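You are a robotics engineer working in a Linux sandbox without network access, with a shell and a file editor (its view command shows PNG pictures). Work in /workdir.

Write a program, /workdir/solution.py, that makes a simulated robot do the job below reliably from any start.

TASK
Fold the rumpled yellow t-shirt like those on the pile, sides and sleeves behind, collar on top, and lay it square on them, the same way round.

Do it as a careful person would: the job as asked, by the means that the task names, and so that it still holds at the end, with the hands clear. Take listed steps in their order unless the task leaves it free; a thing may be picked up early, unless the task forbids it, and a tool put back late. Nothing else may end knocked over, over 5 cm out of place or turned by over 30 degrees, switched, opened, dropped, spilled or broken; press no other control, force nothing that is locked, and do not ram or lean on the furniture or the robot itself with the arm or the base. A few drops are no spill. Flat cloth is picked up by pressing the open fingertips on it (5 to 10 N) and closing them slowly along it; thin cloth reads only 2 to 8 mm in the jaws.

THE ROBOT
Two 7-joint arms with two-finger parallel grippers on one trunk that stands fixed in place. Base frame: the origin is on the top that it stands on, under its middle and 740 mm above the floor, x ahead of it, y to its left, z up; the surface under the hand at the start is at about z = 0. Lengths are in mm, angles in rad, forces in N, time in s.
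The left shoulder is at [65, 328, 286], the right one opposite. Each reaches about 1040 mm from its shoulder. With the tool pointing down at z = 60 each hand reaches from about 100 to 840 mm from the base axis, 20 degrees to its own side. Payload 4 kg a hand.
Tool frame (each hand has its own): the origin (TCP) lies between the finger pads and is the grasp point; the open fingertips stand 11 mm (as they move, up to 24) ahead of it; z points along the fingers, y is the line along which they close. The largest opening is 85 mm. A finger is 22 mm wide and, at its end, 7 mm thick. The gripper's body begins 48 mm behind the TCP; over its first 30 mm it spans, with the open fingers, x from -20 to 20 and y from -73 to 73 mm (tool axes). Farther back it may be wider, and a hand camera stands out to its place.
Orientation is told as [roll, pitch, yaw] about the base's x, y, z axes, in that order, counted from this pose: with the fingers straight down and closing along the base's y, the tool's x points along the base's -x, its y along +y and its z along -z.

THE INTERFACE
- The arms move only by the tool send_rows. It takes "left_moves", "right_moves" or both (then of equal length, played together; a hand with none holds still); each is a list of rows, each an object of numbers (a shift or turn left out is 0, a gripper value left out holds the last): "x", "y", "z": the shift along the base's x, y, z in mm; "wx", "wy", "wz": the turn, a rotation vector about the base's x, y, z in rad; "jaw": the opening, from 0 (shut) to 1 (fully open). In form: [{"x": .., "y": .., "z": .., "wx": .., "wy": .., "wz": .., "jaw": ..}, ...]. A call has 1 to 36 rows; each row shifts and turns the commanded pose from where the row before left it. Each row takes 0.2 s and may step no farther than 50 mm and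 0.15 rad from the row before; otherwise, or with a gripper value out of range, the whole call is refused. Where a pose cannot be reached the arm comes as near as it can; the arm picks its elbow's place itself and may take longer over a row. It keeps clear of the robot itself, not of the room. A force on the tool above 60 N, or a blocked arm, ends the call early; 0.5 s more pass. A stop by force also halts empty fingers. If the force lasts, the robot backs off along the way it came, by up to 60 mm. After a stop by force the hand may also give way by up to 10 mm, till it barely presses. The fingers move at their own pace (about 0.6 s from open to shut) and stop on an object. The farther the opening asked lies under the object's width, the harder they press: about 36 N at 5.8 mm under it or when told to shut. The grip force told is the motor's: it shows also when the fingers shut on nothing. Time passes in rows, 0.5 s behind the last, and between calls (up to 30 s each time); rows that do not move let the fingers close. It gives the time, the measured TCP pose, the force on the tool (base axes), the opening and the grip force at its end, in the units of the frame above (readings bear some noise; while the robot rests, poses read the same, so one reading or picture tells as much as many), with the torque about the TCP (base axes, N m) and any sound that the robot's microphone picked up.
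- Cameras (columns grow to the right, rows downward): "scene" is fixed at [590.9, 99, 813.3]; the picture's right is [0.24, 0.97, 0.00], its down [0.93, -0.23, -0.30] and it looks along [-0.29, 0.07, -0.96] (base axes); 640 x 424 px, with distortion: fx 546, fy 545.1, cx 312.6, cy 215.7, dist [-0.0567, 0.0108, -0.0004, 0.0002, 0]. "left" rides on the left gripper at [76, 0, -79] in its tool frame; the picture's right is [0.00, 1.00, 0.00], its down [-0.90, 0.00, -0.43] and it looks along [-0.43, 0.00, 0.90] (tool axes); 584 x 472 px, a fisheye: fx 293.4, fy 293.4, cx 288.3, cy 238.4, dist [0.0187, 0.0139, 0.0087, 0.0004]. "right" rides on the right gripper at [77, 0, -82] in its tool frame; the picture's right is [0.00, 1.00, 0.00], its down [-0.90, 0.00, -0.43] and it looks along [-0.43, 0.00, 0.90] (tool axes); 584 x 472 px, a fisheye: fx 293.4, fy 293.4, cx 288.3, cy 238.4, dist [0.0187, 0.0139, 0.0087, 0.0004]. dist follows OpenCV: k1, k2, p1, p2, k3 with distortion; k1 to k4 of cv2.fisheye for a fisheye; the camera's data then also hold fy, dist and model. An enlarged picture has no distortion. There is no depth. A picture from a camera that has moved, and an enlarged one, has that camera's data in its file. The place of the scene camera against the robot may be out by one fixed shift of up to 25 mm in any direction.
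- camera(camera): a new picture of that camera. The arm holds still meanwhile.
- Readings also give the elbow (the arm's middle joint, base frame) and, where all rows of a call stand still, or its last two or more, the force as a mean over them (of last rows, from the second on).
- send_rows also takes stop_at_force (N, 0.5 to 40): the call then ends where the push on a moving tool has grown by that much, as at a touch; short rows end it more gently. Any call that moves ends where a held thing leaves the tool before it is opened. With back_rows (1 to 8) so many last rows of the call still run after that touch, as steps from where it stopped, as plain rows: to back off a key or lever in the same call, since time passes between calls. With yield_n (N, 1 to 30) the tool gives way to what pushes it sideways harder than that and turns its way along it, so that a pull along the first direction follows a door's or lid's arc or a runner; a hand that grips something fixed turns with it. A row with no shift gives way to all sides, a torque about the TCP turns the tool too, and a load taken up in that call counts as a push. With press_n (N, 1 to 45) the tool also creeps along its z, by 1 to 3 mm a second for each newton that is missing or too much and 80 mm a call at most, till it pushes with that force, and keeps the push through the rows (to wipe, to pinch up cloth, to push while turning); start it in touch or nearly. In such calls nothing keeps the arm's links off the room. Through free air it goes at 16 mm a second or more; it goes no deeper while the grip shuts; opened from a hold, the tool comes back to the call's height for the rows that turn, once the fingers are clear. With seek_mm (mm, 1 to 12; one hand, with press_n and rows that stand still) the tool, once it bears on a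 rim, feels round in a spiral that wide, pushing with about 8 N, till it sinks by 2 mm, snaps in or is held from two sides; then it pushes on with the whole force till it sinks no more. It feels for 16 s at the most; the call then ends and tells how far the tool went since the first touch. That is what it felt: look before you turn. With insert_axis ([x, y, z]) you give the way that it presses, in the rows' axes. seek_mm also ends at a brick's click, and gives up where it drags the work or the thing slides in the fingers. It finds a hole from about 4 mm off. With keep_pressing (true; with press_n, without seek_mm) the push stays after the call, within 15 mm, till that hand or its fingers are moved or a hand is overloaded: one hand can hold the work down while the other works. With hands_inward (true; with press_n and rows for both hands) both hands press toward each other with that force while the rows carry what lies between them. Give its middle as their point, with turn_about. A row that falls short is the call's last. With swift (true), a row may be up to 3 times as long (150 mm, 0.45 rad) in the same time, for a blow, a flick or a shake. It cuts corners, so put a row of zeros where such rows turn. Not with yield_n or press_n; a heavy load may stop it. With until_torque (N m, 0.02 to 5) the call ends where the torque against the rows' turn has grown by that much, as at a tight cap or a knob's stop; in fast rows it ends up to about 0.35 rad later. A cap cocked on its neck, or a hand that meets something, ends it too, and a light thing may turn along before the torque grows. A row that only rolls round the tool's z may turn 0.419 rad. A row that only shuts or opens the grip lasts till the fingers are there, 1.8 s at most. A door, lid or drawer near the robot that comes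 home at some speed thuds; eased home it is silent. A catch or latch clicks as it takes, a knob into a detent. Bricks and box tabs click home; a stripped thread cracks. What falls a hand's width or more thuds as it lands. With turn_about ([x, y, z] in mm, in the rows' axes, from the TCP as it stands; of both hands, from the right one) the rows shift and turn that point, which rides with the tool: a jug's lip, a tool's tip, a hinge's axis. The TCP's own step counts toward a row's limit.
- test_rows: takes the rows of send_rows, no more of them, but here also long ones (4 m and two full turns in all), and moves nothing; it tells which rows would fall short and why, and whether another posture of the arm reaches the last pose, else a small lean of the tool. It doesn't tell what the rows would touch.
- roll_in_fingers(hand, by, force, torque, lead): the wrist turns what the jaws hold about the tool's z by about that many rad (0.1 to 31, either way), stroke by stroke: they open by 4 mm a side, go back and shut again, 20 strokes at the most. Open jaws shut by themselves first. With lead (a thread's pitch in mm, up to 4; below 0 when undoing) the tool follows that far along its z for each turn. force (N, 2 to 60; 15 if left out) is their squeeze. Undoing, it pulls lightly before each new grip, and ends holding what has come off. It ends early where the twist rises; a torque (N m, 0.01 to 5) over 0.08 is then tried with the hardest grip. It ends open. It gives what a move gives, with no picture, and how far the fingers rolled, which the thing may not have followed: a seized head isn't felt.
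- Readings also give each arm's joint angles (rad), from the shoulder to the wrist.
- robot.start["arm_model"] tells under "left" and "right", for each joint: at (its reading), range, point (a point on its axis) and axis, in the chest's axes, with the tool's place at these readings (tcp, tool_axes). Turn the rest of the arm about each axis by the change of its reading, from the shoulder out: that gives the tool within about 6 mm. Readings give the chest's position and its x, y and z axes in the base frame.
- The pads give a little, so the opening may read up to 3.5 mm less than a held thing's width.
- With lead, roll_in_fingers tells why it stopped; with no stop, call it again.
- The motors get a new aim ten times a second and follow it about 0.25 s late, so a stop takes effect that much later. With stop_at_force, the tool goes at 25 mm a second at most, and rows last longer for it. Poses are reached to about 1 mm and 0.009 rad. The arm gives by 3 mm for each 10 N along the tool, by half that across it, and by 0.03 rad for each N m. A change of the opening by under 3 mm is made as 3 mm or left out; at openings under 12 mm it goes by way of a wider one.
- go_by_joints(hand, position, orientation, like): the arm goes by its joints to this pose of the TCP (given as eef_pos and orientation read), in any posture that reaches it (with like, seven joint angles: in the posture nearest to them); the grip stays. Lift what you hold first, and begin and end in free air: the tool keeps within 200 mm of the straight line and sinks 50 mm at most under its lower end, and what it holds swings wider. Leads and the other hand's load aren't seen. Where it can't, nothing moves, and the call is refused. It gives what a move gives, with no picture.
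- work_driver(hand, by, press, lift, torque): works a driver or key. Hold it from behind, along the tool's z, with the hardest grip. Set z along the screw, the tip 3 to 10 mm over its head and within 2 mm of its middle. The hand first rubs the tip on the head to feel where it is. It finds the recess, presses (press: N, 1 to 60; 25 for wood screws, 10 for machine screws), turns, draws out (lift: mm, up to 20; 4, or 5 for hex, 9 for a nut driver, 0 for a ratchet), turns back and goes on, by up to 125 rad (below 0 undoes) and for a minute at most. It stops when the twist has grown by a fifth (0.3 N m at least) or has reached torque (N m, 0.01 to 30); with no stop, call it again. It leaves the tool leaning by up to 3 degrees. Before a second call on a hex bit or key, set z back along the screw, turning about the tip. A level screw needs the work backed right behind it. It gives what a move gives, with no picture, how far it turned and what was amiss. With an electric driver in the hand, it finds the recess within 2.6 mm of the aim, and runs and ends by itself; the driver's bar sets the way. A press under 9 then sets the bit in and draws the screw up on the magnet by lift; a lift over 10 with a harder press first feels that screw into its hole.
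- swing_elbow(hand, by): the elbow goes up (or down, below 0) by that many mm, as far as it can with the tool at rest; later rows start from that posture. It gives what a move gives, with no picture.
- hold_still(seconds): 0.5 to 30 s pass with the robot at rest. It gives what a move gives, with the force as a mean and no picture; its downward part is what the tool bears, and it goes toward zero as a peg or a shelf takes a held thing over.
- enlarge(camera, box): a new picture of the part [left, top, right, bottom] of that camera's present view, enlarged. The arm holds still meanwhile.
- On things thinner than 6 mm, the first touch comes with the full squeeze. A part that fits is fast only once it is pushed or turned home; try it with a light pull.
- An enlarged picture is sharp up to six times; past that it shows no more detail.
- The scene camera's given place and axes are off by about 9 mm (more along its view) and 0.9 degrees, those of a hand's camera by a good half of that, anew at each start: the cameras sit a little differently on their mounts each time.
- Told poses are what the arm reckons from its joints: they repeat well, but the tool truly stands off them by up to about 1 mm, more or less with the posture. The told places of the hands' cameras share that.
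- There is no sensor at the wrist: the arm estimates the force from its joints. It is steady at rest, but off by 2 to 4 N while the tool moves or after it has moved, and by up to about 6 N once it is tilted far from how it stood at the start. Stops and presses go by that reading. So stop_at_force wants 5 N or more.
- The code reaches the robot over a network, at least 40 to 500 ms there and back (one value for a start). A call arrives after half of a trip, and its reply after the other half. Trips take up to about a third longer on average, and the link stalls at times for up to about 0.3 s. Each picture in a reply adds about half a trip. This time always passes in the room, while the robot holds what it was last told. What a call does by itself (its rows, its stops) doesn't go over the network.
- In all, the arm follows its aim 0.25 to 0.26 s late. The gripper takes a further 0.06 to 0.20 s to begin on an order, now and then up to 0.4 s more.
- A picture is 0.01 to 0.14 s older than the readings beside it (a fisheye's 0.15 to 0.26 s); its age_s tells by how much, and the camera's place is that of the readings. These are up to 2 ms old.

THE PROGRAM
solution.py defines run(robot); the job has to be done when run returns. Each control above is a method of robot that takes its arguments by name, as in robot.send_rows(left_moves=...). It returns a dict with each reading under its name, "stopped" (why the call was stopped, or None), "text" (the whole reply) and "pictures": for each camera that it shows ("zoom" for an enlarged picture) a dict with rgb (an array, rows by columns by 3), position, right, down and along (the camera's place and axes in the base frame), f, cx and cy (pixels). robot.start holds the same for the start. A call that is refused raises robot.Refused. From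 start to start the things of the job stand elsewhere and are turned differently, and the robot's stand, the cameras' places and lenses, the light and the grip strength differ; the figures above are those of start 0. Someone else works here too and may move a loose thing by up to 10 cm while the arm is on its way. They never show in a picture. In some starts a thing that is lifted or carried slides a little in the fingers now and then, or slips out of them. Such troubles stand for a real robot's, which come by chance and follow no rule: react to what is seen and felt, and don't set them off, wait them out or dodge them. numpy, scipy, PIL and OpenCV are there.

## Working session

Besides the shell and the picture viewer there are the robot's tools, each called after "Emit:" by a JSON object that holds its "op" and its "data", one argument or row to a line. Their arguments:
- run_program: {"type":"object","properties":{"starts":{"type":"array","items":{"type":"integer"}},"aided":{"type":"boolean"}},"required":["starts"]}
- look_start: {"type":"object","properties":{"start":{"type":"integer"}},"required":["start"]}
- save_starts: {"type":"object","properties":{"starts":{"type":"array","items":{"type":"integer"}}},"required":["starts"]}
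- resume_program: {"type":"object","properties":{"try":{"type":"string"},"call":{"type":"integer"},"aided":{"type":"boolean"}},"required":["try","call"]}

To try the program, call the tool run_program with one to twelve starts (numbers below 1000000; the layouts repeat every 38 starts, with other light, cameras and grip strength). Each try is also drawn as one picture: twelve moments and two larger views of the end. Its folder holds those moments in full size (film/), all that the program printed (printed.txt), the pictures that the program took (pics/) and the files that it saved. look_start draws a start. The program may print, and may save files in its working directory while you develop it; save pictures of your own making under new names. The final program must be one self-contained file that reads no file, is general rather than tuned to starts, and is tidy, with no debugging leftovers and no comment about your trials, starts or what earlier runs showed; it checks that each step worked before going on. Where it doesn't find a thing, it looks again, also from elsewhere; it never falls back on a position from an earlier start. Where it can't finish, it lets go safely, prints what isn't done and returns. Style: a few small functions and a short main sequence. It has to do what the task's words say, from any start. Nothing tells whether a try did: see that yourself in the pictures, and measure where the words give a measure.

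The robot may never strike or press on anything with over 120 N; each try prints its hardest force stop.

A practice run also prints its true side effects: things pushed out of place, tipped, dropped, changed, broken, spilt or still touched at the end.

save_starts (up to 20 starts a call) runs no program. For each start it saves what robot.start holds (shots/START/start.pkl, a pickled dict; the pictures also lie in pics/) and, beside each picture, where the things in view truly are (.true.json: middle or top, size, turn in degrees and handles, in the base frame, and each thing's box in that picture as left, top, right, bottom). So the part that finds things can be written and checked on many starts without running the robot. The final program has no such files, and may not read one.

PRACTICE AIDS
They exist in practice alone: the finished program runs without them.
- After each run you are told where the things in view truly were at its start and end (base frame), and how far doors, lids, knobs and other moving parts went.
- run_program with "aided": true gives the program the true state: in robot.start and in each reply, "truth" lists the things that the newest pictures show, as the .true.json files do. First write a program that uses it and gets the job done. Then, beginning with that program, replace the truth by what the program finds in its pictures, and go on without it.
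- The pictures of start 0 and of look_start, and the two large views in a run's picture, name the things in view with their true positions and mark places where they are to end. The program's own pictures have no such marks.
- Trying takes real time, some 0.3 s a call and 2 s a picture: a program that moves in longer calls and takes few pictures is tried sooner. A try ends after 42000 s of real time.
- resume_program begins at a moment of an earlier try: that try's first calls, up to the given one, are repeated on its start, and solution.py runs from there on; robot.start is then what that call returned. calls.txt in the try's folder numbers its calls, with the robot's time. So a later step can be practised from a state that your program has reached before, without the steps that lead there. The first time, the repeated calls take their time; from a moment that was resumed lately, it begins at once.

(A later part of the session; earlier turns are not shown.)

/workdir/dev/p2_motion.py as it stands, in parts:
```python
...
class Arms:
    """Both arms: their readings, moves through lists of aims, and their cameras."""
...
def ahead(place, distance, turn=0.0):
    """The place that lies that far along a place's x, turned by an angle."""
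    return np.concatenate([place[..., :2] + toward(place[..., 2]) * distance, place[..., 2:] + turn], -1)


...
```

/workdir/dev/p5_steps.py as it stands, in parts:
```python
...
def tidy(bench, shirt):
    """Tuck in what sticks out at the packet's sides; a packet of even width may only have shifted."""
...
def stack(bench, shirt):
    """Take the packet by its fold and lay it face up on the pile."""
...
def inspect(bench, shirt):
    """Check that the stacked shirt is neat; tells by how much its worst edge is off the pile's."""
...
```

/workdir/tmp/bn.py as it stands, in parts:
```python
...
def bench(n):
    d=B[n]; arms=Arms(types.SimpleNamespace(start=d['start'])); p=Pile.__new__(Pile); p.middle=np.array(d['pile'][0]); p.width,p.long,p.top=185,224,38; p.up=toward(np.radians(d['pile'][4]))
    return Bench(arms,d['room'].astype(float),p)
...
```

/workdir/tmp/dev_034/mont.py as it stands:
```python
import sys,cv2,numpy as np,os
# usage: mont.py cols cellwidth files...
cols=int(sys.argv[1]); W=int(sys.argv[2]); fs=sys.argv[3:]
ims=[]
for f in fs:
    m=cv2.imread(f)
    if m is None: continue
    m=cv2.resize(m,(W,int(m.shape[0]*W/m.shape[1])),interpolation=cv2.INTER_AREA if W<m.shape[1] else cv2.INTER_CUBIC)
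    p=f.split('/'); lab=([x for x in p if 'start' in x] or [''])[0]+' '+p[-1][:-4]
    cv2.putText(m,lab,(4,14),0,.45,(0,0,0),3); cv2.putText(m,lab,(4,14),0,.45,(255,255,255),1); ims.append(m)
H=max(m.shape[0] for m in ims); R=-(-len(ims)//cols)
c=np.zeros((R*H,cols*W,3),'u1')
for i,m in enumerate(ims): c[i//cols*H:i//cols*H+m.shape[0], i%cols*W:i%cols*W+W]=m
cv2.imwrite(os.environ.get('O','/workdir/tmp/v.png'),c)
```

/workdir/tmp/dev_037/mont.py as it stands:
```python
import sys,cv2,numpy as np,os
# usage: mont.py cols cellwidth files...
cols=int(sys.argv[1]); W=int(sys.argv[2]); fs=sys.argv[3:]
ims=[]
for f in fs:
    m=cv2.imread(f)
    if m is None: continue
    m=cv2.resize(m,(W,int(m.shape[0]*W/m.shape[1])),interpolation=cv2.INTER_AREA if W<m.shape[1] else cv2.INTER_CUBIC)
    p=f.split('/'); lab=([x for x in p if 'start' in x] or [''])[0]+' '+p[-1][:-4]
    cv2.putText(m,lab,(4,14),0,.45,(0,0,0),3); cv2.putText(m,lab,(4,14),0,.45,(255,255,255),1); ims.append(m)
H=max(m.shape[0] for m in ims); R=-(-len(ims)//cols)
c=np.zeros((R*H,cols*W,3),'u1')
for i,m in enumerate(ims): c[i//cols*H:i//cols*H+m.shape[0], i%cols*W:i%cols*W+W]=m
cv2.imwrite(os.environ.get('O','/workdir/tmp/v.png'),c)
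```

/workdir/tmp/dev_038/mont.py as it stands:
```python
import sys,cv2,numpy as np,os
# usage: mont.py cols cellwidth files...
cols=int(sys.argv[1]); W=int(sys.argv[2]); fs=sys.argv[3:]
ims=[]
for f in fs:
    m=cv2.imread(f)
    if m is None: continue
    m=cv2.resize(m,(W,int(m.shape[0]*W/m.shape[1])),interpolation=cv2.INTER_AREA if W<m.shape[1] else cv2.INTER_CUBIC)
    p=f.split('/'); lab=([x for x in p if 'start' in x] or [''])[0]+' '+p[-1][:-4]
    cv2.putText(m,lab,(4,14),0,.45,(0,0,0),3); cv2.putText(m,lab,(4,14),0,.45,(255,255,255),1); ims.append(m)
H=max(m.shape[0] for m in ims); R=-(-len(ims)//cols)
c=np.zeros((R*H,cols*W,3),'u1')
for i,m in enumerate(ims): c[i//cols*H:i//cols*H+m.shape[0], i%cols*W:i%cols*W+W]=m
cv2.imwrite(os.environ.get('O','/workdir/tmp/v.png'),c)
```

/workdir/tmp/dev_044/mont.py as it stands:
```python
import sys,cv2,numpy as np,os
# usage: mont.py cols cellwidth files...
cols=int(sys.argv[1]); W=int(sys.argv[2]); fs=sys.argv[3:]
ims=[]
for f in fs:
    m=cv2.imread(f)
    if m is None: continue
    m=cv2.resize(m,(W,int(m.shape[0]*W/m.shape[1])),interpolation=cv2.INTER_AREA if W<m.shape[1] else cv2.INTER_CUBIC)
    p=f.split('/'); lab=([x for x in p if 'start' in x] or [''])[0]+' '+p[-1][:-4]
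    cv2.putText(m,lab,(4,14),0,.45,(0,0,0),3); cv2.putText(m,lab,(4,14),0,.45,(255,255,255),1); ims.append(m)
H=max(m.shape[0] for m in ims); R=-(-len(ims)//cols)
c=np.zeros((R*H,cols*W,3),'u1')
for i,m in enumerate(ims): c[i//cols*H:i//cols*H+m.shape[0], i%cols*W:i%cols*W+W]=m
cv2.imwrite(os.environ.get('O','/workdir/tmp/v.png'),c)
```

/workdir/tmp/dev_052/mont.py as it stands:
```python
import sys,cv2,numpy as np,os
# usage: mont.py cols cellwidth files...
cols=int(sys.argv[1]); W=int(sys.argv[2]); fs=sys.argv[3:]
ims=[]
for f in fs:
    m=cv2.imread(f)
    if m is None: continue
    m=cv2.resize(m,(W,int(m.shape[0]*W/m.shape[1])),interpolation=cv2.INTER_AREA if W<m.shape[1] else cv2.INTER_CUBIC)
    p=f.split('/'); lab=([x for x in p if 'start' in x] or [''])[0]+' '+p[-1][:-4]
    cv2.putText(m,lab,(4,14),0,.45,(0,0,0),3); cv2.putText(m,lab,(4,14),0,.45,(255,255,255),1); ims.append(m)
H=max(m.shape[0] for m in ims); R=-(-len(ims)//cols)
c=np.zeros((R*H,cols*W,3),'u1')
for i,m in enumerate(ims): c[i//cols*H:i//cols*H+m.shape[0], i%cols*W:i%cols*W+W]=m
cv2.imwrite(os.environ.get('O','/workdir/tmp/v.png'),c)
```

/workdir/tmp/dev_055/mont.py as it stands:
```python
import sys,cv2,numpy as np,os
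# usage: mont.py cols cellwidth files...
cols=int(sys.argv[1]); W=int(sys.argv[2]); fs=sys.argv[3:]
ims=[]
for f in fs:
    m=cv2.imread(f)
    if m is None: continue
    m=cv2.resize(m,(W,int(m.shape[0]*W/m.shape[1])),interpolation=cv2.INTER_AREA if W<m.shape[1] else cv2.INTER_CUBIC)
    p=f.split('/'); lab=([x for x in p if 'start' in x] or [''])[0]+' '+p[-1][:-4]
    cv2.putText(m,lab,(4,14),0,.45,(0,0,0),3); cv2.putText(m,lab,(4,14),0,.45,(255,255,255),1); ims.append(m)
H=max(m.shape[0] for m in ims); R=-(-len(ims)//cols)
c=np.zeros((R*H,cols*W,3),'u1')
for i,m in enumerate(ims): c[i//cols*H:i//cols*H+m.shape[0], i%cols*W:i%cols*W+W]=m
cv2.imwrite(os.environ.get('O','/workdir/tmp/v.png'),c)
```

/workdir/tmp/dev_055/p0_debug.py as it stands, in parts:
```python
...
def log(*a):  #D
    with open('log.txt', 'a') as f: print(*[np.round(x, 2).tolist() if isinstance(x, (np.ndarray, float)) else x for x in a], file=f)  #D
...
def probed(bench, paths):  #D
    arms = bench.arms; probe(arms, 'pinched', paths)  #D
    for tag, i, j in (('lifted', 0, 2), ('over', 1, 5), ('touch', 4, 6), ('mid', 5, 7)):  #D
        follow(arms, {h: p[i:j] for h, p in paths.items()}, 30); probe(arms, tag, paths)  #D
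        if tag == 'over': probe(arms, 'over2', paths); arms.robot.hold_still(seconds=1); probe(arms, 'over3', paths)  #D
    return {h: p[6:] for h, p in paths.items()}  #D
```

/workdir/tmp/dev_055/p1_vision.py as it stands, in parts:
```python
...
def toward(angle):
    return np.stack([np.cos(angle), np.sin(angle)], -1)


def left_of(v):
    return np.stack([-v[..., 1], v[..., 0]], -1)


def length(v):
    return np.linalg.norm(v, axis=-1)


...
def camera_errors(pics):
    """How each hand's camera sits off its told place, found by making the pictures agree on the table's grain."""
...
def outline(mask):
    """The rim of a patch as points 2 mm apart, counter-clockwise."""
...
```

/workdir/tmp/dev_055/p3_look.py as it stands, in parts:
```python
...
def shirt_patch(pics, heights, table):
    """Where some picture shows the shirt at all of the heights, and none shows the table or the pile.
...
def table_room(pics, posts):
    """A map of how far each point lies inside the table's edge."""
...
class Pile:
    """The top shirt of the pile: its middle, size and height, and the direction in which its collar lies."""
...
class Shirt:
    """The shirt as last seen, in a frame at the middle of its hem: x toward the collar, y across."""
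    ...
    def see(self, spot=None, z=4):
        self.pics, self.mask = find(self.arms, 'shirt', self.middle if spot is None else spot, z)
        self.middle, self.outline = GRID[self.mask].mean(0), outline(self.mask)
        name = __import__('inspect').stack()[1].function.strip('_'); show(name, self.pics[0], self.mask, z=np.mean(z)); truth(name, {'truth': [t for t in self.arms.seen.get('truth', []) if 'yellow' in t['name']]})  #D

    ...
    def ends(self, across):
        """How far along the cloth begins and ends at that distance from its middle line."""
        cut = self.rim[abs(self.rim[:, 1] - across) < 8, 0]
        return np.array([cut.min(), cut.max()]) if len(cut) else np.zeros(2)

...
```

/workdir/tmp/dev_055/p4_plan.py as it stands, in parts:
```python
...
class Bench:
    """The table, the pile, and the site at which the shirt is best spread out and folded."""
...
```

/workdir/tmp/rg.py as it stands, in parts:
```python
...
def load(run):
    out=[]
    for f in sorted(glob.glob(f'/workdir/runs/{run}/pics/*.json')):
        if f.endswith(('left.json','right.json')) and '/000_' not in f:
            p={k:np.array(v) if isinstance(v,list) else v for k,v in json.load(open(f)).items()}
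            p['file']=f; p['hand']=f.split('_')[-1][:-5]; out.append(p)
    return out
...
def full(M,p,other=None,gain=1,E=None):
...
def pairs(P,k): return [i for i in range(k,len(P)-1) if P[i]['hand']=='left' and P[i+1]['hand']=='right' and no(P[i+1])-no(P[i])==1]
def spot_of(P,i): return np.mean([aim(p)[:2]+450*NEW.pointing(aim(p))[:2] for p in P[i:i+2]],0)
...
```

View /workdir/tmp/v.png

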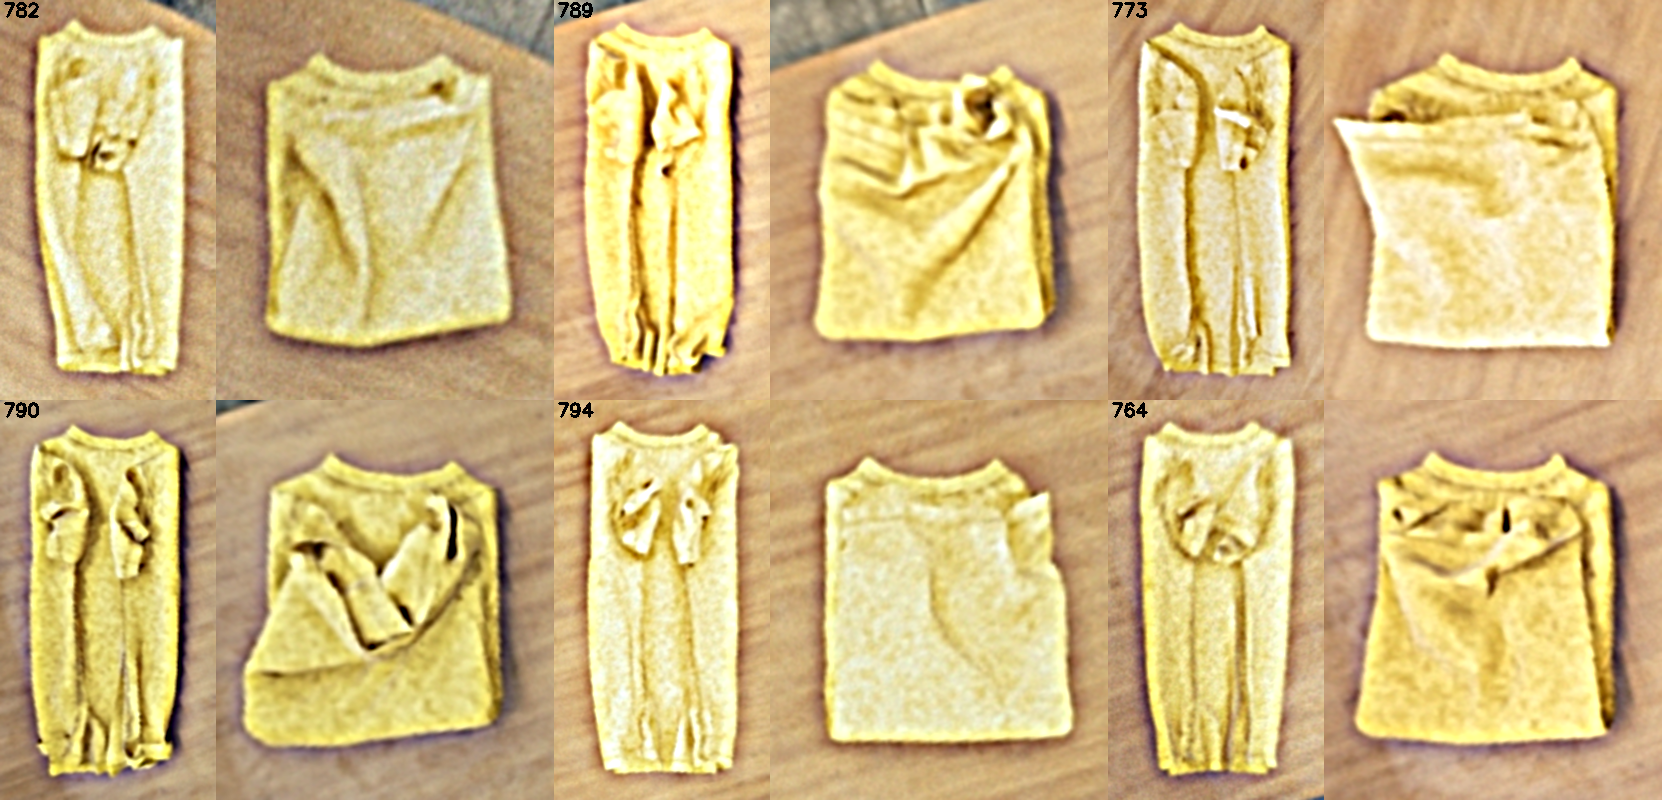

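```bash
cd /workdir/tmp; cat > sh2.py <<'E'
import subprocess,sys,re
for l in subprocess.run(['python3','shear.py',*sys.argv[1:]],capture_output=True,text=True).stdout.strip().split('\n'):
    run,s=l.split()[:2]; L=open(f'/workdir/runs/{run}_start{s}/log.txt').read(); a=L[L.index('\ncarry'):].split('\n')
    sh=[int(v) for v in re.findall(r'shear +(-?\d+) -> +(-?\d+)',l)[0]]
    p=[x for x in a if x.startswith('  pinch')][1]; f=[x for x in a if x.startswith('  follow')][0]
    w=lambda x:re.findall(r' w(\S+)',x); z=lambda x:re.findall(r'[lr]:\[-?\d+, -?\d+, (-?\d+)\] F\[-?\d+, -?\d+, (-?\d+)',x)
    print(l[:12],'dshear %4d'%(sh[1]-sh[0]),'pinch w',w(p),z(p),'end w',w(f),l[l.index('aside'):])
E
python3 sh2.py 053 051 043 037 034 033; grep -A9 '^track stack' ../runs/053_start88/log.txt | cut -c1-330
```

```text
037  306 L 2 dshear   -2 pinch w ['6.8', '6.4'] [('32', '9'), ('33', '6')] end w ['6.4', '5.2'] aside 3.19 carry 3.19 0.02 236.79 191.03
037  231 L 3 dshear    5 pinch w ['6.5', '6.8'] [('33', '8'), ('33', '8')] end w ['5.1', '6.5'] aside 5.51 carry 5.51 -0.01 232.67 190.0
037  309 L 5 dshear    6 pinch w ['8.0', '7.6'] [('33', '8'), ('32', '7')] end w ['7.6', '6.8'] aside 3.75 carry 3.75 -0.02 230.12 181.16
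037  312 L 8 dshear  -12 pinch w ['8.5', '7.5'] [('31', '8'), ('33', '9')] end w ['7.1', '6.8'] aside 3.14 carry 3.14 -0.03 219.29 179.5
043  428 L10 dshear  -13 pinch w ['7.2', '6.5'] [('33', '7'), ('33', '9')] end w ['6.8', '4.7'] aside -0.81 carry -0.03 228.74 185.52
053   48 L10 dshear   12 pinch w ['7.2', '7.2'] [('33', '8'), ('34', '7')] end w ['6.8', '6.4'] aside -0.8 carry -0.04 225.69 191.05
053   86 L10 dshear   11 pinch w ['8.3', '8.3'] [('34', '7'), ('33', '7')] end w ['7.7', '8.0'] aside -0.81 carry -0.02 222.93 189.77
053  580 L10 dshear    6 pinch w ['7.1', '8.1'] [('33', '8'), ('33', '9')] end w ['6.9', '7.6'] aside -0.81 carry -0.05 225.22 179.66
043  430 L12 dshear   19 pinch w ['6.4', '8.4'] [('33', '7'), ('32', '8')] end w ['4.8', '7.2'] aside -0.72 carry 0.08 220.45 189.43
053   50 L12 dshear   16 pinch w ['7.3', '7.6'] [('32', '7'), ('34', '7')] end w ['6.9', '6.3'] aside -0.73 carry 0.09 236.69 193.42
053   88 L12 dshear   32 pinch w ['8.1', '8.1'] [('34', '7'), ('33', '11')] end w ['7.5', '7.3'] aside -0.72 carry -0.04 227.66 182.53
053  582 L12 dshear    6 pinch w ['7.6', '4.8'] [('34', '8'), ('34', '9')] end w ['6.8', '4.8'] aside -0.72 carry 0.0 227.47 185.37
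037   89 L13 dshear   22 pinch w ['7.2', '8.0'] [('33', '8'), ('33', '8')] end w ['6.4', '6.8'] aside 13.4 carry 13.4 -0.05 229.29 183.26
037  317 L13 dshear  -12 pinch w ['6.7', '3.2'] [('32', '9'), ('33', '7')] end w ['6.1', '3.2'] aside 11.29 carry 11.31 0.2 240.87 193.37
043  431 L13 dshear   15 pinch w ['6.9', '7.6'] [('32', '8'), ('33', '6')] end w ['6.4', '6.9'] aside -0.87 carry -0.02 226.15 178.42
043  469 L13 dshear  -25 pinch w ['6.7', '7.8'] [('32', '7'), ('33', '8')] end w ['6.3', '6.7'] aside -0.85 carry 0.03 221.22 182.06
043  507 L13 dshear   10 pinch w ['7.2', '7.6'] [('33', '8'), ('33', '7')] end w ['6.8', '6.5'] aside -0.87 carry 0.01 222.22 181.4
051   13 L13 dshear  -17 pinch w ['8.5', '7.1'] [('32', '9'), ('35', '8')] end w ['6.9', '6.4'] aside -0.88 carry -0.0 225.66 178.75
051   51 L13 dshear   21 pinch w ['8.1', '8.1'] [('33', '8'), ('33', '7')] end w ['7.0', '6.7'] aside -0.87 carry -0.06 229.81 196.45
051   89 L13 dshear  -15 pinch w ['8.4', '8.0'] [('33', '9'), ('33', '8')] end w ['7.2', '6.8'] aside -0.88 carry -0.03 229.37 184.26
051  127 L13 dshear  -10 pinch w ['7.8', '6.8'] [('32', '8'), ('33', '7')] end w ['6.5', '6.5'] aside -0.87 carry -0.06 224.82 179.3
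051  165 L13 dshear  -18 pinch w ['6.8', '7.2'] [('33', '8'), ('34', '7')] end w ['6.0', '6.4'] aside -0.87 carry -0.0 222.69 185.75
051  203 L13 dshear   -3 pinch w ['9.0', '8.3'] [('32', '7'), ('33', '8')] end w ['7.7', '6.4'] aside -0.88 carry 0.08 229.2 185.54
051  241 L13 dshear   -6 pinch w ['7.2', '8.1'] [('33', '8'), ('33', '8')] end w ['6.4', '6.8'] aside -0.88 carry -0.06 229.46 180.93
051  279 L13 dshear  -29 pinch w ['7.9', '7.7'] [('33', '8'), ('34', '9')] end w ['6.4', '6.4'] aside -0.87 carry -0.02 229.68 180.61
051  317 L13 dshear   -9 pinch w ['7.7', '7.2'] [('34', '9'), ('33', '7')] end w ['6.7', '6.4'] aside -0.87 carry -0.03 221.22 185.31
051  355 L13 dshear  -12 pinch w ['8.4', '8.0'] [('33', '9'), ('33', '7')] end w ['6.8', '6.8'] aside -0.87 carry -0.07 224.67 183.04
051  393 L13 dshear  -16 pinch w ['5.9', '6.6'] [('33', '6'), ('33', '7')] end w ['5.1', '6.2'] aside -0.88 carry 0.04 232.65 194.62
051  545 L13 dshear   -7 pinch w ['8.1', '7.1'] [('32', '8'), ('33', '7')] end w ['6.9', '6.4'] aside -0.87 carry -0.04 224.7 177.72
053  279 L13 dshear  -13 pinch w ['7.3', '7.7'] [('32', '9'), ('34', '7')] end w ['6.4', '7.3'] aside -0.88 carry 0.06 233.02 184.16
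037  320 L16 dshear    6 pinch w ['8.0', '4.8'] [('34', '7'), ('30', '8')] end w ['6.7', '4.0'] aside 2.3 carry 2.29 -0.14 238.57 197.04
037   55 L17 dshear   21 pinch w ['8.4', '8.0'] [('32', '7'), ('34', '7')] end w ['7.6', '7.6'] aside 3.57 carry 3.56 0.01 218.95 186.45
053   55 L17 dshear  -13 pinch w ['7.6', '8.4'] [('32', '7'), ('34', '8')] end w ['7.1', '8.0'] aside -0.32 carry -0.02 220.82 182.74
053   96 L20 dshear    0 pinch w ['8.1', '8.4'] [('32', '7'), ('31', '7')] end w ['7.1', '8.1'] aside -0.06 carry 0.0 232.09 189.9
053  134 L20 dshear   13 pinch w ['7.3', '6.9'] [('33', '7'), ('32', '7')] end w ['6.9', '5.9'] aside -0.06 carry 0.01 239.45 191.71
053  438 L20 dshear    6 pinch w ['7.6', '6.8'] [('32', '7'), ('32', '7')] end w ['6.5', '5.9'] aside -0.06 carry -0.05 236.64 190.78
037  325 L21 dshear  -13 pinch w ['6.9', '4.0'] [('32', '7'), ('34', '7')] end w ['6.9', '3.3'] aside 5.8 carry 5.8 -0.03 220.89 179.01
053  325 L21 dshear   -1 pinch w ['6.9', '4.3'] [('32', '8'), ('33', '8')] end w ['6.9', '4.0'] aside -0.59 carry 0.0 232.67 188.47
043  440 L22 dshear    7 pinch w ['8.0', '7.2'] [('33', '7'), ('33', '8')] end w ['7.7', '6.7'] aside -0.59 carry -0.02 221.16 184.77
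037  328 L24 dshear  -49 pinch w ['84.7', '4.0'] [('400', '2'), ('28', '7')] end w ['84.7', '3.6'] aside 2.81 carry 297.69 0.01 229.5 178.41
043  480 L24 dshear   10 pinch w ['8.1', '8.1'] [('32', '8'), ('31', '7')] end w ['7.2', '7.2'] aside -1.31 carry -0.03 226.17 179.55
043  518 L24 dshear   -9 pinch w ['7.0', '5.1'] [('30', '7'), ('32', '5')] end w ['6.1', '4.5'] aside -1.31 carry 0.02 236.87 193.13
043  556 L24 dshear   -9 pinch w ['7.7', '6.8'] [('31', '9'), ('34', '6')] end w ['6.8', '5.9'] aside -1.31 carry 0.01 230.4 183.45
037  329 L25 dshear   13 pinch w ['7.9', '7.2'] [('32', '8'), ('33', '8')] end w ['7.2', '7.2'] aside 3.86 carry 3.86 -0.01 233.32 190.99
043  446 L28 dshear    6 pinch w ['8.4', '8.7'] [('33', '8'), ('33', '10')] end w ['7.2', '7.2'] aside -0.19 carry -0.07 233.77 188.97
043  449 L31 dshear    0 pinch w ['7.5', '7.5'] [('32', '8'), ('33', '9')] end w ['7.2', '7.2'] aside -0.39 carry 0.01 221.09 183.48
037  303 L37 dshear  -10 pinch w ['4.0', '7.3'] [('32', '7'), ('33', '7')] end w ['4.0', '6.3'] aside 5.12 carry 5.12 0.01 240.79 181.44
track stack -0.72 right: [407.1, -77.76, 8.84, 1.26, 0.15, 0.46, 0.0] -> [844.59, 94.08, 68.0, 0.82, 0.33, 0.82, 0.0] left: [442.12, 31.28, 7.75, 4.4, 0.11, 0.33, 0.0] -> [915.99, 184.14, 68.0, 3.96, 0.6, 0.23, 0.0]
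carry -0.04 227.66 182.53
  travel[27] t=263.0 r=2221 l:[440, 25, 130] F[1, 0, 1] w42.4 q-0.1,-2.4 r:[403, -88, 130] F[-1, 1, 0] w42.9 q-0.3,-1.5
  pinch[3] t=264.3 r=2241 l:[440, 23, 32] F[0, -1, 6] w42.9 q-0.1,-2.5 r:[405, -88, 32] F[0, 1, 4] w43.2 q-0.8,-1.2
  pinch[9] t=268.1 r=2379 l:[440, 22, 34] F[2, -1, 7] w8.1 q-0.1,-2.4 r:[406, -89, 33] F[1, 1, 11] w8.1 q-0.8,-1.2
probe pinched hands z 12.07 11.06 [167, -47, 11] [159, 21, 19] [85, 24, 18] [69, -42, 15] [197, -7, 2] [76, -4, 12]
  follow[9] t=270.7 r=2470 l:[438, 25, 296] F[1, -2, 1] w7.5 q-0.2,-2.2 r:[401, -88, 292] F[0, 3, -2] w7.3 q-0.1,-2.0
probe lifted hands z 270.39 273.09 [18, -48, 100] [17, 48, 107] [11, 33, 156] [12, -40, 174] [-10, 3, 53] [4, 0, 183]
  follow[15] t=275.2 r=2611 l:[767, 308, 281] F[2, -2, 1] w7.5 q-0.1,-1.0 r:[693, 217, 276] F[1, 3, -2] w6.8 q-0.1,-2.6
probe over hands z 260.83 259.47 [20, -33, 88] [13, 59, 91] [8, 38, 135] [8, -28, 157] [-27, 0, 42] [-2, 2, 170]
```

```bash
cd /workdir/runs; python3 - <<'E'
import re,glob
for d in sorted(glob.glob('053_start*'),key=lambda d:int(d[9:])%38):
    L=open(d+'/log.txt').read(); print(d,'L%d'%(int(d[9:])%38),re.findall(r'^cfg.*',L,re.M)[0])
    for l in re.findall(r'^probe .*',L,re.M):
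        P=[eval(x) for x in re.findall(r'\[.*?\]',l)]; w=l.split()
        print('   %-8s z %s %s hem y %4.0f z %3d %3d | neck'%(w[1],w[4],w[5],(P[0][1]+P[1][1])/2,P[0][2],P[1][2]),P[4],'mid',P[5])
E
```

```text
053_start86 L10 cfg {'ROUNDS': 1, 'probe': 2}
   pinched  z 11.97 11.25 hem y   -0 z   7   7 | neck [190, 0, 2] mid [73, 3, 12]
   lifted   z 262.77 262.82 hem y    0 z  93  93 | neck [-10, 6, 46] mid [4, 4, 175]
   over     z 249.49 250.0 hem y   14 z  79  78 | neck [-31, 10, 37] mid [-4, 7, 163]
   over2    z 249.49 250.0 hem y   15 z  79  79 | neck [-31, 9, 38] mid [-4, 7, 163]
   over3    z 249.49 250.0 hem y   14 z  79  79 | neck [-35, 10, 38] mid [-4, 7, 163]
   touch    z 219.6 219.59 hem y   17 z  48  47 | neck [-41, 9, 8] mid [-7, 8, 132]
   mid      z 176.68 176.56 hem y   16 z  49  46 | neck [-116, 11, 4] mid [-32, 8, 100]
053_start580 L10 cfg {'ROUNDS': 1, 'probe': 2}
   pinched  z 12.03 10.45 hem y   -2 z  11  22 | neck [190, 7, 2] mid [71, 3, 12]
   lifted   z 265.16 263.38 hem y   -4 z  94  98 | neck [-4, 11, 52] mid [7, 3, 181]
   over     z 253.69 253.4 hem y   13 z  77  86 | neck [-22, 9, 46] mid [-2, 7, 171]
   over2    z 253.69 253.4 hem y   13 z  77  86 | neck [-22, 9, 46] mid [-3, 8, 171]
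   over3    z 253.69 253.4 hem y   13 z  77  86 | neck [-23, 8, 46] mid [-3, 8, 171]
   touch    z 219.86 221.42 hem y   16 z  45  54 | neck [-32, 12, 13] mid [-4, 9, 138]
   mid      z 178.15 177.23 hem y   15 z  43  47 | neck [-114, 20, 8] mid [-28, 10, 105]
053_start48 L10 cfg {'ROUNDS': 1, 'probe': 2}
   pinched  z 12.37 10.31 hem y    8 z   8  16 | neck [191, 12, 2] mid [75, 4, 12]
   lifted   z 266.44 264.61 hem y    7 z  87 103 | neck [-10, 18, 51] mid [5, 5, 177]
   over     z 253.56 253.93 hem y   26 z  71  92 | neck [-17, 24, 41] mid [-2, 10, 164]
   over2    z 253.56 253.93 hem y   26 z  71  92 | neck [-17, 25, 41] mid [-2, 10, 164]
   over3    z 253.56 253.93 hem y   26 z  71  92 | neck [-19, 25, 41] mid [-2, 10, 164]
   touch    z 222.54 220.98 hem y   24 z  43  59 | neck [-32, 22, 11] mid [-3, 9, 132]
   mid      z 177.92 179.04 hem y   29 z  46  46 | neck [-110, 25, 7] mid [-27, 9, 98]
053_start582 L12 cfg {'ROUNDS': 1, 'probe': 2}
   pinched  z 12.39 11.7 hem y   -6 z  15  16 | neck [197, 2, 2] mid [75, 2, 12]
   lifted   z 267.99 268.06 hem y   -4 z  93 106 | neck [-11, 6, 45] mid [4, 1, 178]
   over     z 254.76 254.76 hem y   12 z  75  92 | neck [-10, 1, 34] mid [-5, 4, 164]
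   over2    z 254.76 254.76 hem y   12 z  75  91 | neck [-10, 0, 33] mid [-5, 4, 164]
   over3    z 254.76 254.76 hem y   12 z  75  92 | neck [-10, 0, 34] mid [-4, 3, 164]
   touch    z 223.96 223.24 hem y   12 z  43  60 | neck [-34, 5, 3] mid [-6, 4, 133]
   mid      z 179.29 179.04 hem y    9 z  45  46 | neck [-121, 9, 5] mid [-31, 6, 97]
053_start88 L12 cfg {'ROUNDS': 1, 'probe': 2}
   pinched  z 12.07 11.06 hem y  -13 z  11  19 | neck [197, -7, 2] mid [76, -4, 12]
   lifted   z 270.39 273.09 hem y    0 z 100 107 | neck [-10, 3, 53] mid [4, 0, 183]
   over     z 260.83 259.47 hem y   13 z  88  91 | neck [-27, 0, 42] mid [-2, 2, 170]
   over2    z 260.83 259.47 hem y   14 z  88  90 | neck [-25, 0, 42] mid [-2, 2, 170]
   over3    z 260.83 259.47 hem y   14 z  88  90 | neck [-26, 1, 42] mid [-2, 2, 170]
   touch    z 227.47 226.82 hem y   14 z  54  57 | neck [-34, 3, 10] mid [-5, 2, 137]
   mid      z 182.83 182.99 hem y   20 z  43  49 | neck [-117, 10, 5] mid [-29, 3, 102]
053_start50 L12 cfg {'ROUNDS': 1, 'probe': 2}
   pinched  z 12.35 9.96 hem y    4 z  14  20 | neck [201, 6, 2] mid [78, 7, 12]
   lifted   z 276.52 274.41 hem y    2 z 104 117 | neck [-13, 6, 50] mid [4, 6, 184]
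   over     z 265.1 264.47 hem y   15 z  88 108 | neck [-27, 11, 40] mid [-2, 9, 172]
   over2    z 265.1 264.47 hem y   16 z  88 108 | neck [-28, 12, 40] mid [-2, 9, 172]
   over3    z 265.1 264.47 hem y   15 z  88 108 | neck [-27, 11, 40] mid [-2, 9, 172]
   touch    z 232.16 233.0 hem y   14 z  55  75 | neck [-36, 12, 9] mid [-3, 8, 139]
   mid      z 184.56 185.49 hem y   16 z  46  43 | neck [-116, 13, 7] mid [-29, 10, 101]
053_start279 L13 cfg {'ROUNDS': 1, 'probe': 2}
   pinched  z 10.33 11.0 hem y   -6 z  26  20 | neck [195, 10, 2] mid [76, 4, 12]
   lifted   z 267.4 269.14 hem y   -8 z 104 106 | neck [-19, 20, 53] mid [5, 8, 179]
   over     z 256.71 256.16 hem y    6 z  89  92 | neck [-29, 34, 43] mid [-3, 15, 167]
   over2    z 256.71 256.16 hem y    6 z  90  92 | neck [-22, 34, 43] mid [-2, 15, 168]
   over3    z 256.71 256.16 hem y    5 z  91  92 | neck [-25, 33, 44] mid [-2, 15, 168]
   touch    z 224.62 225.14 hem y    5 z  59  60 | neck [-36, 30, 15] mid [-6, 15, 136]
   mid      z 179.4 178.82 hem y    2 z  43  50 | neck [-115, 27, 14] mid [-29, 15, 100]
053_start55 L17 cfg {'ROUNDS': 1, 'probe': 2}
   pinched  z 11.42 7.7 hem y    4 z   6   9 | neck [187, 0, 2] mid [72, 2, 12]
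   lifted   z 265.79 265.5 hem y    3 z  87 101 | neck [-16, 9, 55] mid [4, 4, 181]
   over     z 252.26 252.39 hem y    5 z  71  85 | neck [-29, 14, 44] mid [-3, 5, 167]
   over2    z 252.26 252.39 hem y    6 z  70  85 | neck [-28, 15, 43] mid [-2, 5, 167]
   over3    z 252.26 252.39 hem y    6 z  70  85 | neck [-28, 15, 43] mid [-2, 5, 167]
   touch    z 221.52 221.07 hem y    6 z  43  53 | neck [-39, 16, 17] mid [-6, 5, 136]
   mid      z 178.96 179.85 hem y    5 z  43  49 | neck [-117, 14, 18] mid [-31, 5, 104]
053_start438 L20 cfg {'ROUNDS': 1, 'probe': 2}
   pinched  z 8.0 8.46 hem y   16 z   7  15 | neck [201, -20, 7] mid [80, 0, 11]
   lifted   z 273.2 272.46 hem y   31 z 109 129 | neck [4, -13, 49] mid [9, 2, 183]
   over     z 259.44 260.4 hem y   19 z  85 110 | neck [-17, -16, 38] mid [-1, 1, 168]
   over2    z 259.44 260.4 hem y   20 z  85 110 | neck [-27, -16, 38] mid [-4, 1, 168]
   over3    z 259.44 260.4 hem y   20 z  85 110 | neck [-23, -15, 38] mid [-3, 2, 168]
   touch    z 229.73 229.33 hem y   20 z  54  78 | neck [-29, -15, 7] mid [-4, 1, 137]
   mid      z 181.2 180.38 hem y   21 z  49  43 | neck [-123, -13, 2] mid [-32, 2, 98]
053_start96 L20 cfg {'ROUNDS': 1, 'probe': 2}
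   pinched  z 7.4 7.56 hem y    7 z  12  24 | neck [193, 0, 1] mid [78, 5, 11]
   lifted   z 268.2 267.25 hem y    6 z 107 103 | neck [-15, -4, 51] mid [8, 5, 179]
   over     z 256.26 255.07 hem y    3 z  88  86 | neck [-36, -3, 41] mid [-6, 4, 166]
   over2    z 256.26 255.07 hem y    4 z  86  86 | neck [-24, 0, 39] mid [-3, 3, 165]
   over3    z 256.26 255.07 hem y    2 z  87  86 | neck [-29, -2, 40] mid [-3, 3, 165]
   touch    z 223.48 224.53 hem y    4 z  54  55 | neck [-38, 2, 10] mid [-7, 4, 134]
   mid      z 178.35 177.87 hem y    3 z  45  43 | neck [-120, -1, 5] mid [-31, 3, 99]
053_start134 L20 cfg {'ROUNDS': 1, 'probe': 2}
   pinched  z 7.8 8.86 hem y    4 z  18  23 | neck [199, -1, 2] mid [79, 5, 11]
   lifted   z 279.8 279.96 hem y    6 z 114 124 | neck [-8, 3, 63] mid [9, 7, 193]
   over     z 266.49 266.43 hem y    8 z  88 106 | neck [-23, 9, 49] mid [-1, 7, 176]
   over2    z 266.49 266.43 hem y    7 z  88 106 | neck [-20, 8, 49] mid [0, 7, 176]
   over3    z 266.49 266.43 hem y    8 z  88 107 | neck [-27, 9, 50] mid [-3, 7, 176]
   touch    z 236.47 235.94 hem y    6 z  58  75 | neck [-33, 7, 19] mid [-3, 6, 146]
   mid      z 185.56 186.84 hem y    2 z  43  43 | neck [-112, 12, 7] mid [-25, 7, 104]
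053_start325 L21 cfg {'ROUNDS': 1, 'probe': 2}
   pinched  z 11.75 8.37 hem y    0 z  12  21 | neck [193, 8, 2] mid [75, 5, 11]
   lifted   z 272.21 271.84 hem y    4 z 100 115 | neck [-5, 30, 54] mid [6, 9, 184]
   over     z 259.49 259.25 hem y   10 z  81 100 | neck [-18, 16, 46] mid [-4, 7, 172]
   over2    z 259.49 259.25 hem y    9 z  82  99 | neck [-24, 14, 47] mid [-6, 6, 172]
   over3    z 259.49 259.25 hem y    8 z  82  99 | neck [-22, 15, 46] mid [-5, 6, 172]
   touch    z 229.58 230.1 hem y    8 z  51  70 | neck [-32, 16, 17] mid [-7, 6, 142]
   mid      z 182.27 183.13 hem y   11 z  45  44 | neck [-115, 22, 8] mid [-29, 8, 103]
```

```bash
cd /workdir/tmp; cat > state.py <<'E'
# state.py RUN : what a resume at the packet needs, from an unaided try's pictures
import sys; from rg import *
for run in sys.argv[1:]:
    M=NEW; P=load(run); k=next(i for i in range(len(P)) if P[i]['hand']==P[i+1]['hand']=='left')
    E=M.camera_errors([full(M,p) for p in P[k:k+4]]+[p for i in range(k+4,k+12,2) for p in two(M,P,i)])
    room=M.table_room([p for i in range(k+4,k+12,2) for p in two(M,P,i,E=E)],POSTS); last=spot_of(P,len(P)-2); R=[]
    for i in [i for i in pairs(P,k+12) if M.length(spot_of(P,i)-last)>120][-2:]:
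        c,sz,a=cv2.minAreaRect(M.outline(M.shirt_patch(two(M,P,i,E=E),8,room>0)).astype('f4')); R.append((np.array(c),np.radians(a+90*(sz[1]>sz[0])),max(sz)))
    (c,a,L),(c1,_,_)=R; a+=np.pi*((c1-c)@M.toward(a)<0); s=int(run.split('start')[1])
    d=pickle.load(open(f'/workdir/shots/{s}/start.pkl','rb'))
    pickle.dump(dict(start={k:d[k] for k in('arm_model','chest position')},E=E,room=room,pile=last,place=np.r_[c-M.toward(a)*L/2,a],packet=c1),open(f'st_{s}.pkl','wb')); print(s,last,c,a,c1)
E
cat > ../dev/rs2.py <<'E'
import sys
# rs2.py "[dict(s=782,...), ...]" -> solution.py that resumes at the carry; each resume takes the next entry
open('/workdir/tmp/count','w').write('')
src=''.join(open('/workdir/dev/'+f).read() for f in ('p1_vision.py','p0_debug.py','p2_motion.py','p3_look.py','p4_plan.py','p5_steps.py','x2.py'))
src+=f'''

def run(robot):
    import pickle
    n = len(open('/workdir/tmp/count').read()); open('/workdir/tmp/count', 'a').write('x')
    CFG.update({sys.argv[1]}[n]); log('cfg', CFG); R = pickle.load(open('/workdir/tmp/st_%d.pkl' % CFG['s'], 'rb'))
    robot.start.update(R['start']); arms = Arms(robot); arms.camera_error = R['E']; arms.table = R['room'] > 0
    b = Bench.__new__(Bench); b.arms = arms; b.room_map = R['room']; b.pile = arms.pile = p = Pile(arms, R['pile']); b.check_pile = lambda s: 0
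    b.half, b.long, b.site = 0.85 * p.width, 1.92 * p.long, R['place']
    s = Shirt.__new__(Shirt); s.arms = arms; s.place = R['place']; s.see(R['packet'], 10); s.place = ahead(s.place, s.ends(0)[0])
    trial(b, s)
    print(*[l for l in open('log.txt') if l.startswith(('probe', 'cfg', 'end', 'carry', 'leans', 'TROUBLE'))], sep='')
'''
open('/workdir/solution.py','w').write(src); compile(src,'s','exec')
E
cat > ../dev/x2.py <<'E'

_lay = lay_packet
def lay_packet(bench, paths):
    up = bench.pile.up
    for h, p in paths.items(): log('leans', h, 'up', p[4:, 4:6] @ up, 'aside', p[4:, 4:6] @ left_of(up))
    _lay(bench, probed(bench, paths) if CFG.get('probe') else paths)
def end_pictures(*a): pass
def trial(b, s):
    try:
        tidy(b, s); stack(b, s); inspect(b, s)
    except Trouble as why: log('TROUBLE', why)
E
echo ok
```

```text
ok
```

Emit:
{"op": "save_starts", "data": {
  "starts": [782,789,773,794,790,635,611]
}}

```text
shots/782: start.pkl, pics/000_scene.true.json, pics/000_right.true.json, pics/000_left.true.json
shots/789: start.pkl, pics/000_scene.true.json, pics/000_right.true.json, pics/000_left.true.json
shots/773: start.pkl, pics/000_scene.true.json, pics/000_right.true.json, pics/000_left.true.json
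shots/794: start.pkl, pics/000_scene.true.json, pics/000_right.true.json, pics/000_left.true.json
shots/790: start.pkl, pics/000_scene.true.json, pics/000_right.true.json, pics/000_left.true.json
shots/635: start.pkl, pics/000_scene.true.json, pics/000_right.true.json, pics/000_left.true.json
shots/611: start.pkl, pics/000_scene.true.json, pics/000_right.true.json, pics/000_left.true.json
```

```bash
cd /workdir/tmp; python3 state.py 056_start782 056_start789 056_start773 056_start794 056_start790 055_start635 055_start611; cd ../dev; python3 rs2.py "[dict(s=782,probe=1)]"
```

```text
782 [755.55096644 276.15899353] [404.69076538 -10.48501587] 5.970858163492527 [498.36294556 -44.58026123]
789 [441.05983969 325.92987619] [395.79785156 -31.68365479] 5.991659448976863 [498.86865234 -64.69346619]
773 [ 881.14353763 -188.86424717] [434.73587036   7.16293335] 3.686626313985272 [325.28253174 -60.4240799 ]
794 [589.41873626 475.51788633] [417.60476685 -33.64979553] 5.994171475675081 [519.15222168 -63.77690125]
790 [488.24890083 375.27315278] [413.13262939 -27.98968506] 5.951003498617659 [506.61694336 -63.31596375]
635 [685.12216076 201.99591667] [383.31143188 -39.24848938] 5.967405907771457 [485.02593994 -69.43539429]
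611 [754.52796477 203.75341552] [418.5802002  -36.26618958] 5.961647354546379 [519.49194336 -69.64501953]
```

Emit:
{"op": "resume_program", "data": {
  "try": "056_start782",
  "call": 108,
  "aided": true
}}

```text
start 782: the program ran to its end; ended at 310 s after 27 calls; force stops 0; side effects: none; picture: runs/058_start782/film.png
truly, at the start (base frame, mm): yellow t-shirt middle [495.0, 66.0, 32.0], its own corners (two of the hem, then the upper outer ends) [[420.0, 93.0, 1.0], [490.0, 72.0, 1.0], [501.0, -44.0, 1.0], [475.0, 159.0, 1.0]], the middle of its top edge [563.0, 12.0, 5.0], 21% lying open; folded green t-shirt middle [752.0, 276.0, 31.0], turned 46.0 degrees
truly, at the end (base frame, mm): yellow t-shirt middle [758.0, 262.0, 55.0], its own corners (two of the hem, then the upper outer ends) [[656.0, 285.0, 51.0], [808.0, 363.0, 16.0], [760.0, 341.0, 47.0], [727.0, 265.0, 56.0]], the middle of its top edge [649.0, 334.0, 42.0], 32% lying open
cfg {'s': 782, 'probe': 1}
carry -0.06 226.06 182.71
leans right up [0.61, 0.59, 0.54, 0.47, 0.44] aside [-0.62, -0.6, -0.65, -0.69, -0.71]
leans left up [0.33, 0.31, 0.17, 0.03, -0.04] aside [-0.3, -0.31, -0.39, -0.45, -0.48]
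probe pinched hands z 10.89 9.25 [175, -26, 7] [157, 33, 23] [101, 60, 16] [67, -19, 21] [195, -9, 2] [77, 2, 12]
probe lifted hands z 267.76 266.6 [19, -61, 83] [30, 99, 104] [13, 63, 129] [17, -20, 176] [-11, -9, 53] [4, 2, 179]
probe over hands z 254.45 253.84 [5, -31, 67] [15, 102, 89] [5, 66, 114] [18, -14, 151] [-42, -2, 43] [-4, 6, 166]
probe over2 hands z 254.45 253.84 [4, -33, 67] [15, 102, 89] [5, 66, 114] [17, -15, 151] [-40, -2, 43] [-4, 6, 166]
probe over3 hands z 254.45 253.84 [4, -32, 67] [15, 102, 89] [5, 66, 114] [17, -15, 151] [-41, -2, 43] [-4, 6, 166]
probe touch hands z 221.28 222.18 [-6, -33, 46] [18, 102, 58] [5, 67, 82] [18, -12, 117] [-33, -3, 11] [-5, 6, 134]
probe mid hands z 178.4 178.56 [-78, -47, 50] [-2, 113, 28] [-35, 62, 50] [-11, -13, 68] [-115, -1, 5] [-29, 6, 99]
end [-86.01, 100.31] [-116.25, 113.55] loose 13.04 fill 0.87
```

```bash
cd /workdir/runs/058_start782; cut -c1-260 log.txt; ls; python3 ../../dev/mont.py 3 520 p0*.png p1*.png
```

```text
cfg {'s': 782, 'probe': 1}
  travel[11] t=267.3 r=844 l:[489, 376, 416] F[-3, -2, -3] w85.1 q-0.2,-0.2 r:[541, -14, 363] F[1, -1, 3] w85.1 q-0.3,-0.4
pile [752.6, 275.2] 185.99 226.69 40.0 137.49
  travel[13] t=272.1 r=851 l:[322, 186, 424] F[0, 0, -4] w85.1 q-0.4,-0.1 r:[292, -246, 424] F[1, -2, 2] w85.1 q-0.1,-0.1
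   TRUE run name=yellow t-shirt centre=[491.0, -35.0, 14.0] corners=[[376.0, -97.0, 17.0], [565.0, -157.0, 10.0], [622.0, 4.0, 6.0], [433.0, 80.0, 27.0]] top_z=53.0 own_corners=[[576.0, -86.0, 4.0], [579.0, -36.0, 19.0], [532.0, 11.0, 15.0], [475.0, -53.0, 21.
packet [393.04, -6.72, 342.13] [-3.58, -93.46] [227.39, 95.53] [[-93.0, -93.0, -92.0, -93.0, -93.0, -93.0, -91.0, -91.0, -91.0, -90.0], [96.0, 93.0, 91.0, 90.0, 90.0, 90.0, 90.0, 90.0, 89.0, 88.0]]
packet [389.51, -5.34, 341.59] [-0.0, -92.87] [230.8, 95.6] [[13.0, 222.0], [4.0, 219.0], [8.0, 219.0]]
track stack -0.61 right: [390.76, -66.54, 8.39, 1.28, 0.13, 0.42, 0.0] -> [777.18, 165.81, 64.0, 0.83, 0.15, 0.82, 0.0] left: [423.6, 43.37, 7.3, 4.42, 0.08, 0.26, 0.0] -> [849.04, 255.55, 64.0, 3.97, 0.35, 0.32, 0.0]
carry -0.06 226.06 182.71
  travel[23] t=277.9 r=857 l:[422, 37, 131] F[-1, -2, 0] w43.3 q-0.5,-2.5 r:[388, -76, 130] F[0, -1, 1] w42.5 q-0.5,-1.9
  pinch[3] t=279.2 r=863 l:[422, 37, 31] F[-1, -1, 2] w43.3 q-0.4,-2.6 r:[387, -76, 32] F[-2, -1, 6] w42.5 q-0.6,-1.8
  pinch[9] t=282.6 r=906 l:[423, 37, 32] F[1, -2, 8] w7.0 q-0.4,-2.6 r:[388, -76, 33] F[3, -1, 10] w5.9 q-0.6,-1.8
leans right up [0.61, 0.59, 0.54, 0.47, 0.44] aside [-0.62, -0.6, -0.65, -0.69, -0.71]
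leans left up [0.33, 0.31, 0.17, 0.03, -0.04] aside [-0.3, -0.31, -0.39, -0.45, -0.48]
probe pinched hands z 10.89 9.25 [175, -26, 7] [157, 33, 23] [101, 60, 16] [67, -19, 21] [195, -9, 2] [77, 2, 12]
  follow[9] t=285.2 r=943 l:[420, 38, 290] F[0, -2, -1] w6.7 q-0.5,-2.3 r:[387, -78, 290] F[0, 0, -1] w5.9 q-0.3,-2.1
probe lifted hands z 267.76 266.6 [19, -61, 83] [30, 99, 104] [13, 63, 129] [17, -20, 176] [-11, -9, 53] [4, 2, 179]
  follow[17] t=290.3 r=1002 l:[703, 380, 276] F[0, -3, 0] w6.7 q-0.4,-1.0 r:[625, 287, 270] F[0, 1, 4] w5.2 q-0.4,-2.7
probe over hands z 254.45 253.84 [5, -31, 67] [15, 102, 89] [5, 66, 114] [18, -14, 151] [-42, -2, 43] [-4, 6, 166]
probe over2 hands z 254.45 253.84 [4, -33, 67] [15, 102, 89] [5, 66, 114] [17, -15, 151] [-40, -2, 43] [-4, 6, 166]
probe over3 hands z 254.45 253.84 [4, -32, 67] [15, 102, 89] [5, 66, 114] [17, -15, 151] [-41, -2, 43] [-4, 6, 166]
  follow[2] t=294.2 r=1048 l:[719, 365, 244] F[-1, -2, -2] w6.7 q-0.4,-1.0 r:[641, 274, 237] F[-1, 2, 3] w5.2 q-0.4,-2.7
probe touch hands z 221.28 222.18 [-6, -33, 46] [18, 102, 58] [5, 67, 82] [18, -12, 117] [-33, -3, 11] [-5, 6, 134]
  follow[3] t=295.9 r=1072 l:[772, 315, 200] F[-1, -1, -1] w6.7 q-0.4,-1.1 r:[696, 222, 194] F[1, 3, 3] w5.2 q-0.3,-2.6
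probe mid hands z 178.4 178.56 [-78, -47, 50] [-2, 113, 28] [-35, 62, 50] [-11, -13, 68] [-115, -1, 5] [-29, 6, 99]
  follow[7] t=298.9 r=1116 l:[840, 249, 84] F[-1, -2, 0] w6.3 q-0.4,-1.4 r:[774, 149, 80] F[1, 2, 6] w5.2 q-0.3,-2.4
  let_go[3] t=300.2 r=1129 l:[872, 219, 92] F[-2, -2, -1] w28.5 q-0.4,-1.3 r:[805, 117, 86] F[1, 1, 3] w28.5 q-0.4,-2.3
  let_go[3] t=302.3 r=1137 l:[871, 234, 182] F[-1, -2, -2] w28.5 q-0.4,-1.3 r:[807, 102, 176] F[-1, -1, 0] w28.5 q-0.4,-2.4
  travel[33] t=309.6 r=1142 l:[486, 374, 416] F[-1, -2, -1] w85.1 q-0.7,-0.1 r:[537, -15, 363] F[0, -1, 2] w84.7 q-0.8,-0.6
   TRUE inspect name=yellow t-shirt centre=[758.0, 262.0, 55.0] corners=[[607.0, 269.0, 32.0], [773.0, 132.0, 61.0], [890.0, 256.0, 74.0], [715.0, 404.0, 49.0]] top_z=80.0 own_corners=[[656.0, 285.0, 51.0], [808.0, 363.0, 16.0], [760.0, 341.0, 47.0], [727.0, 2
end [-86.01, 100.31] [-116.25, 113.55] loose 13.04 fill 0.87
   TRUE end name=yellow t-shirt centre=[758.0, 262.0, 55.0] corners=[[607.0, 269.0, 32.0], [773.0, 132.0, 61.0], [890.0, 256.0, 74.0], [715.0, 404.0, 49.0]] top_z=80.0 own_corners=[[656.0, 285.0, 51.0], [808.0, 363.0, 16.0], [760.0, 341.0, 47.0], [727.0, 265.0
calls.txt
d01_run.png
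d09_inspect.png
film
film.png
log.txt
p02_pinched.png
p03_lifted.png
p04_over.png
p05_over2.png
p06_over3.png
p07_touch.png
p08_mid.png
pics
printed.txt
solution.py[ WARN:0@0.052] global loadsave.cpp:275 findDecoder imread_('p1*.png'): can't open/read file: check file path/integrity
```

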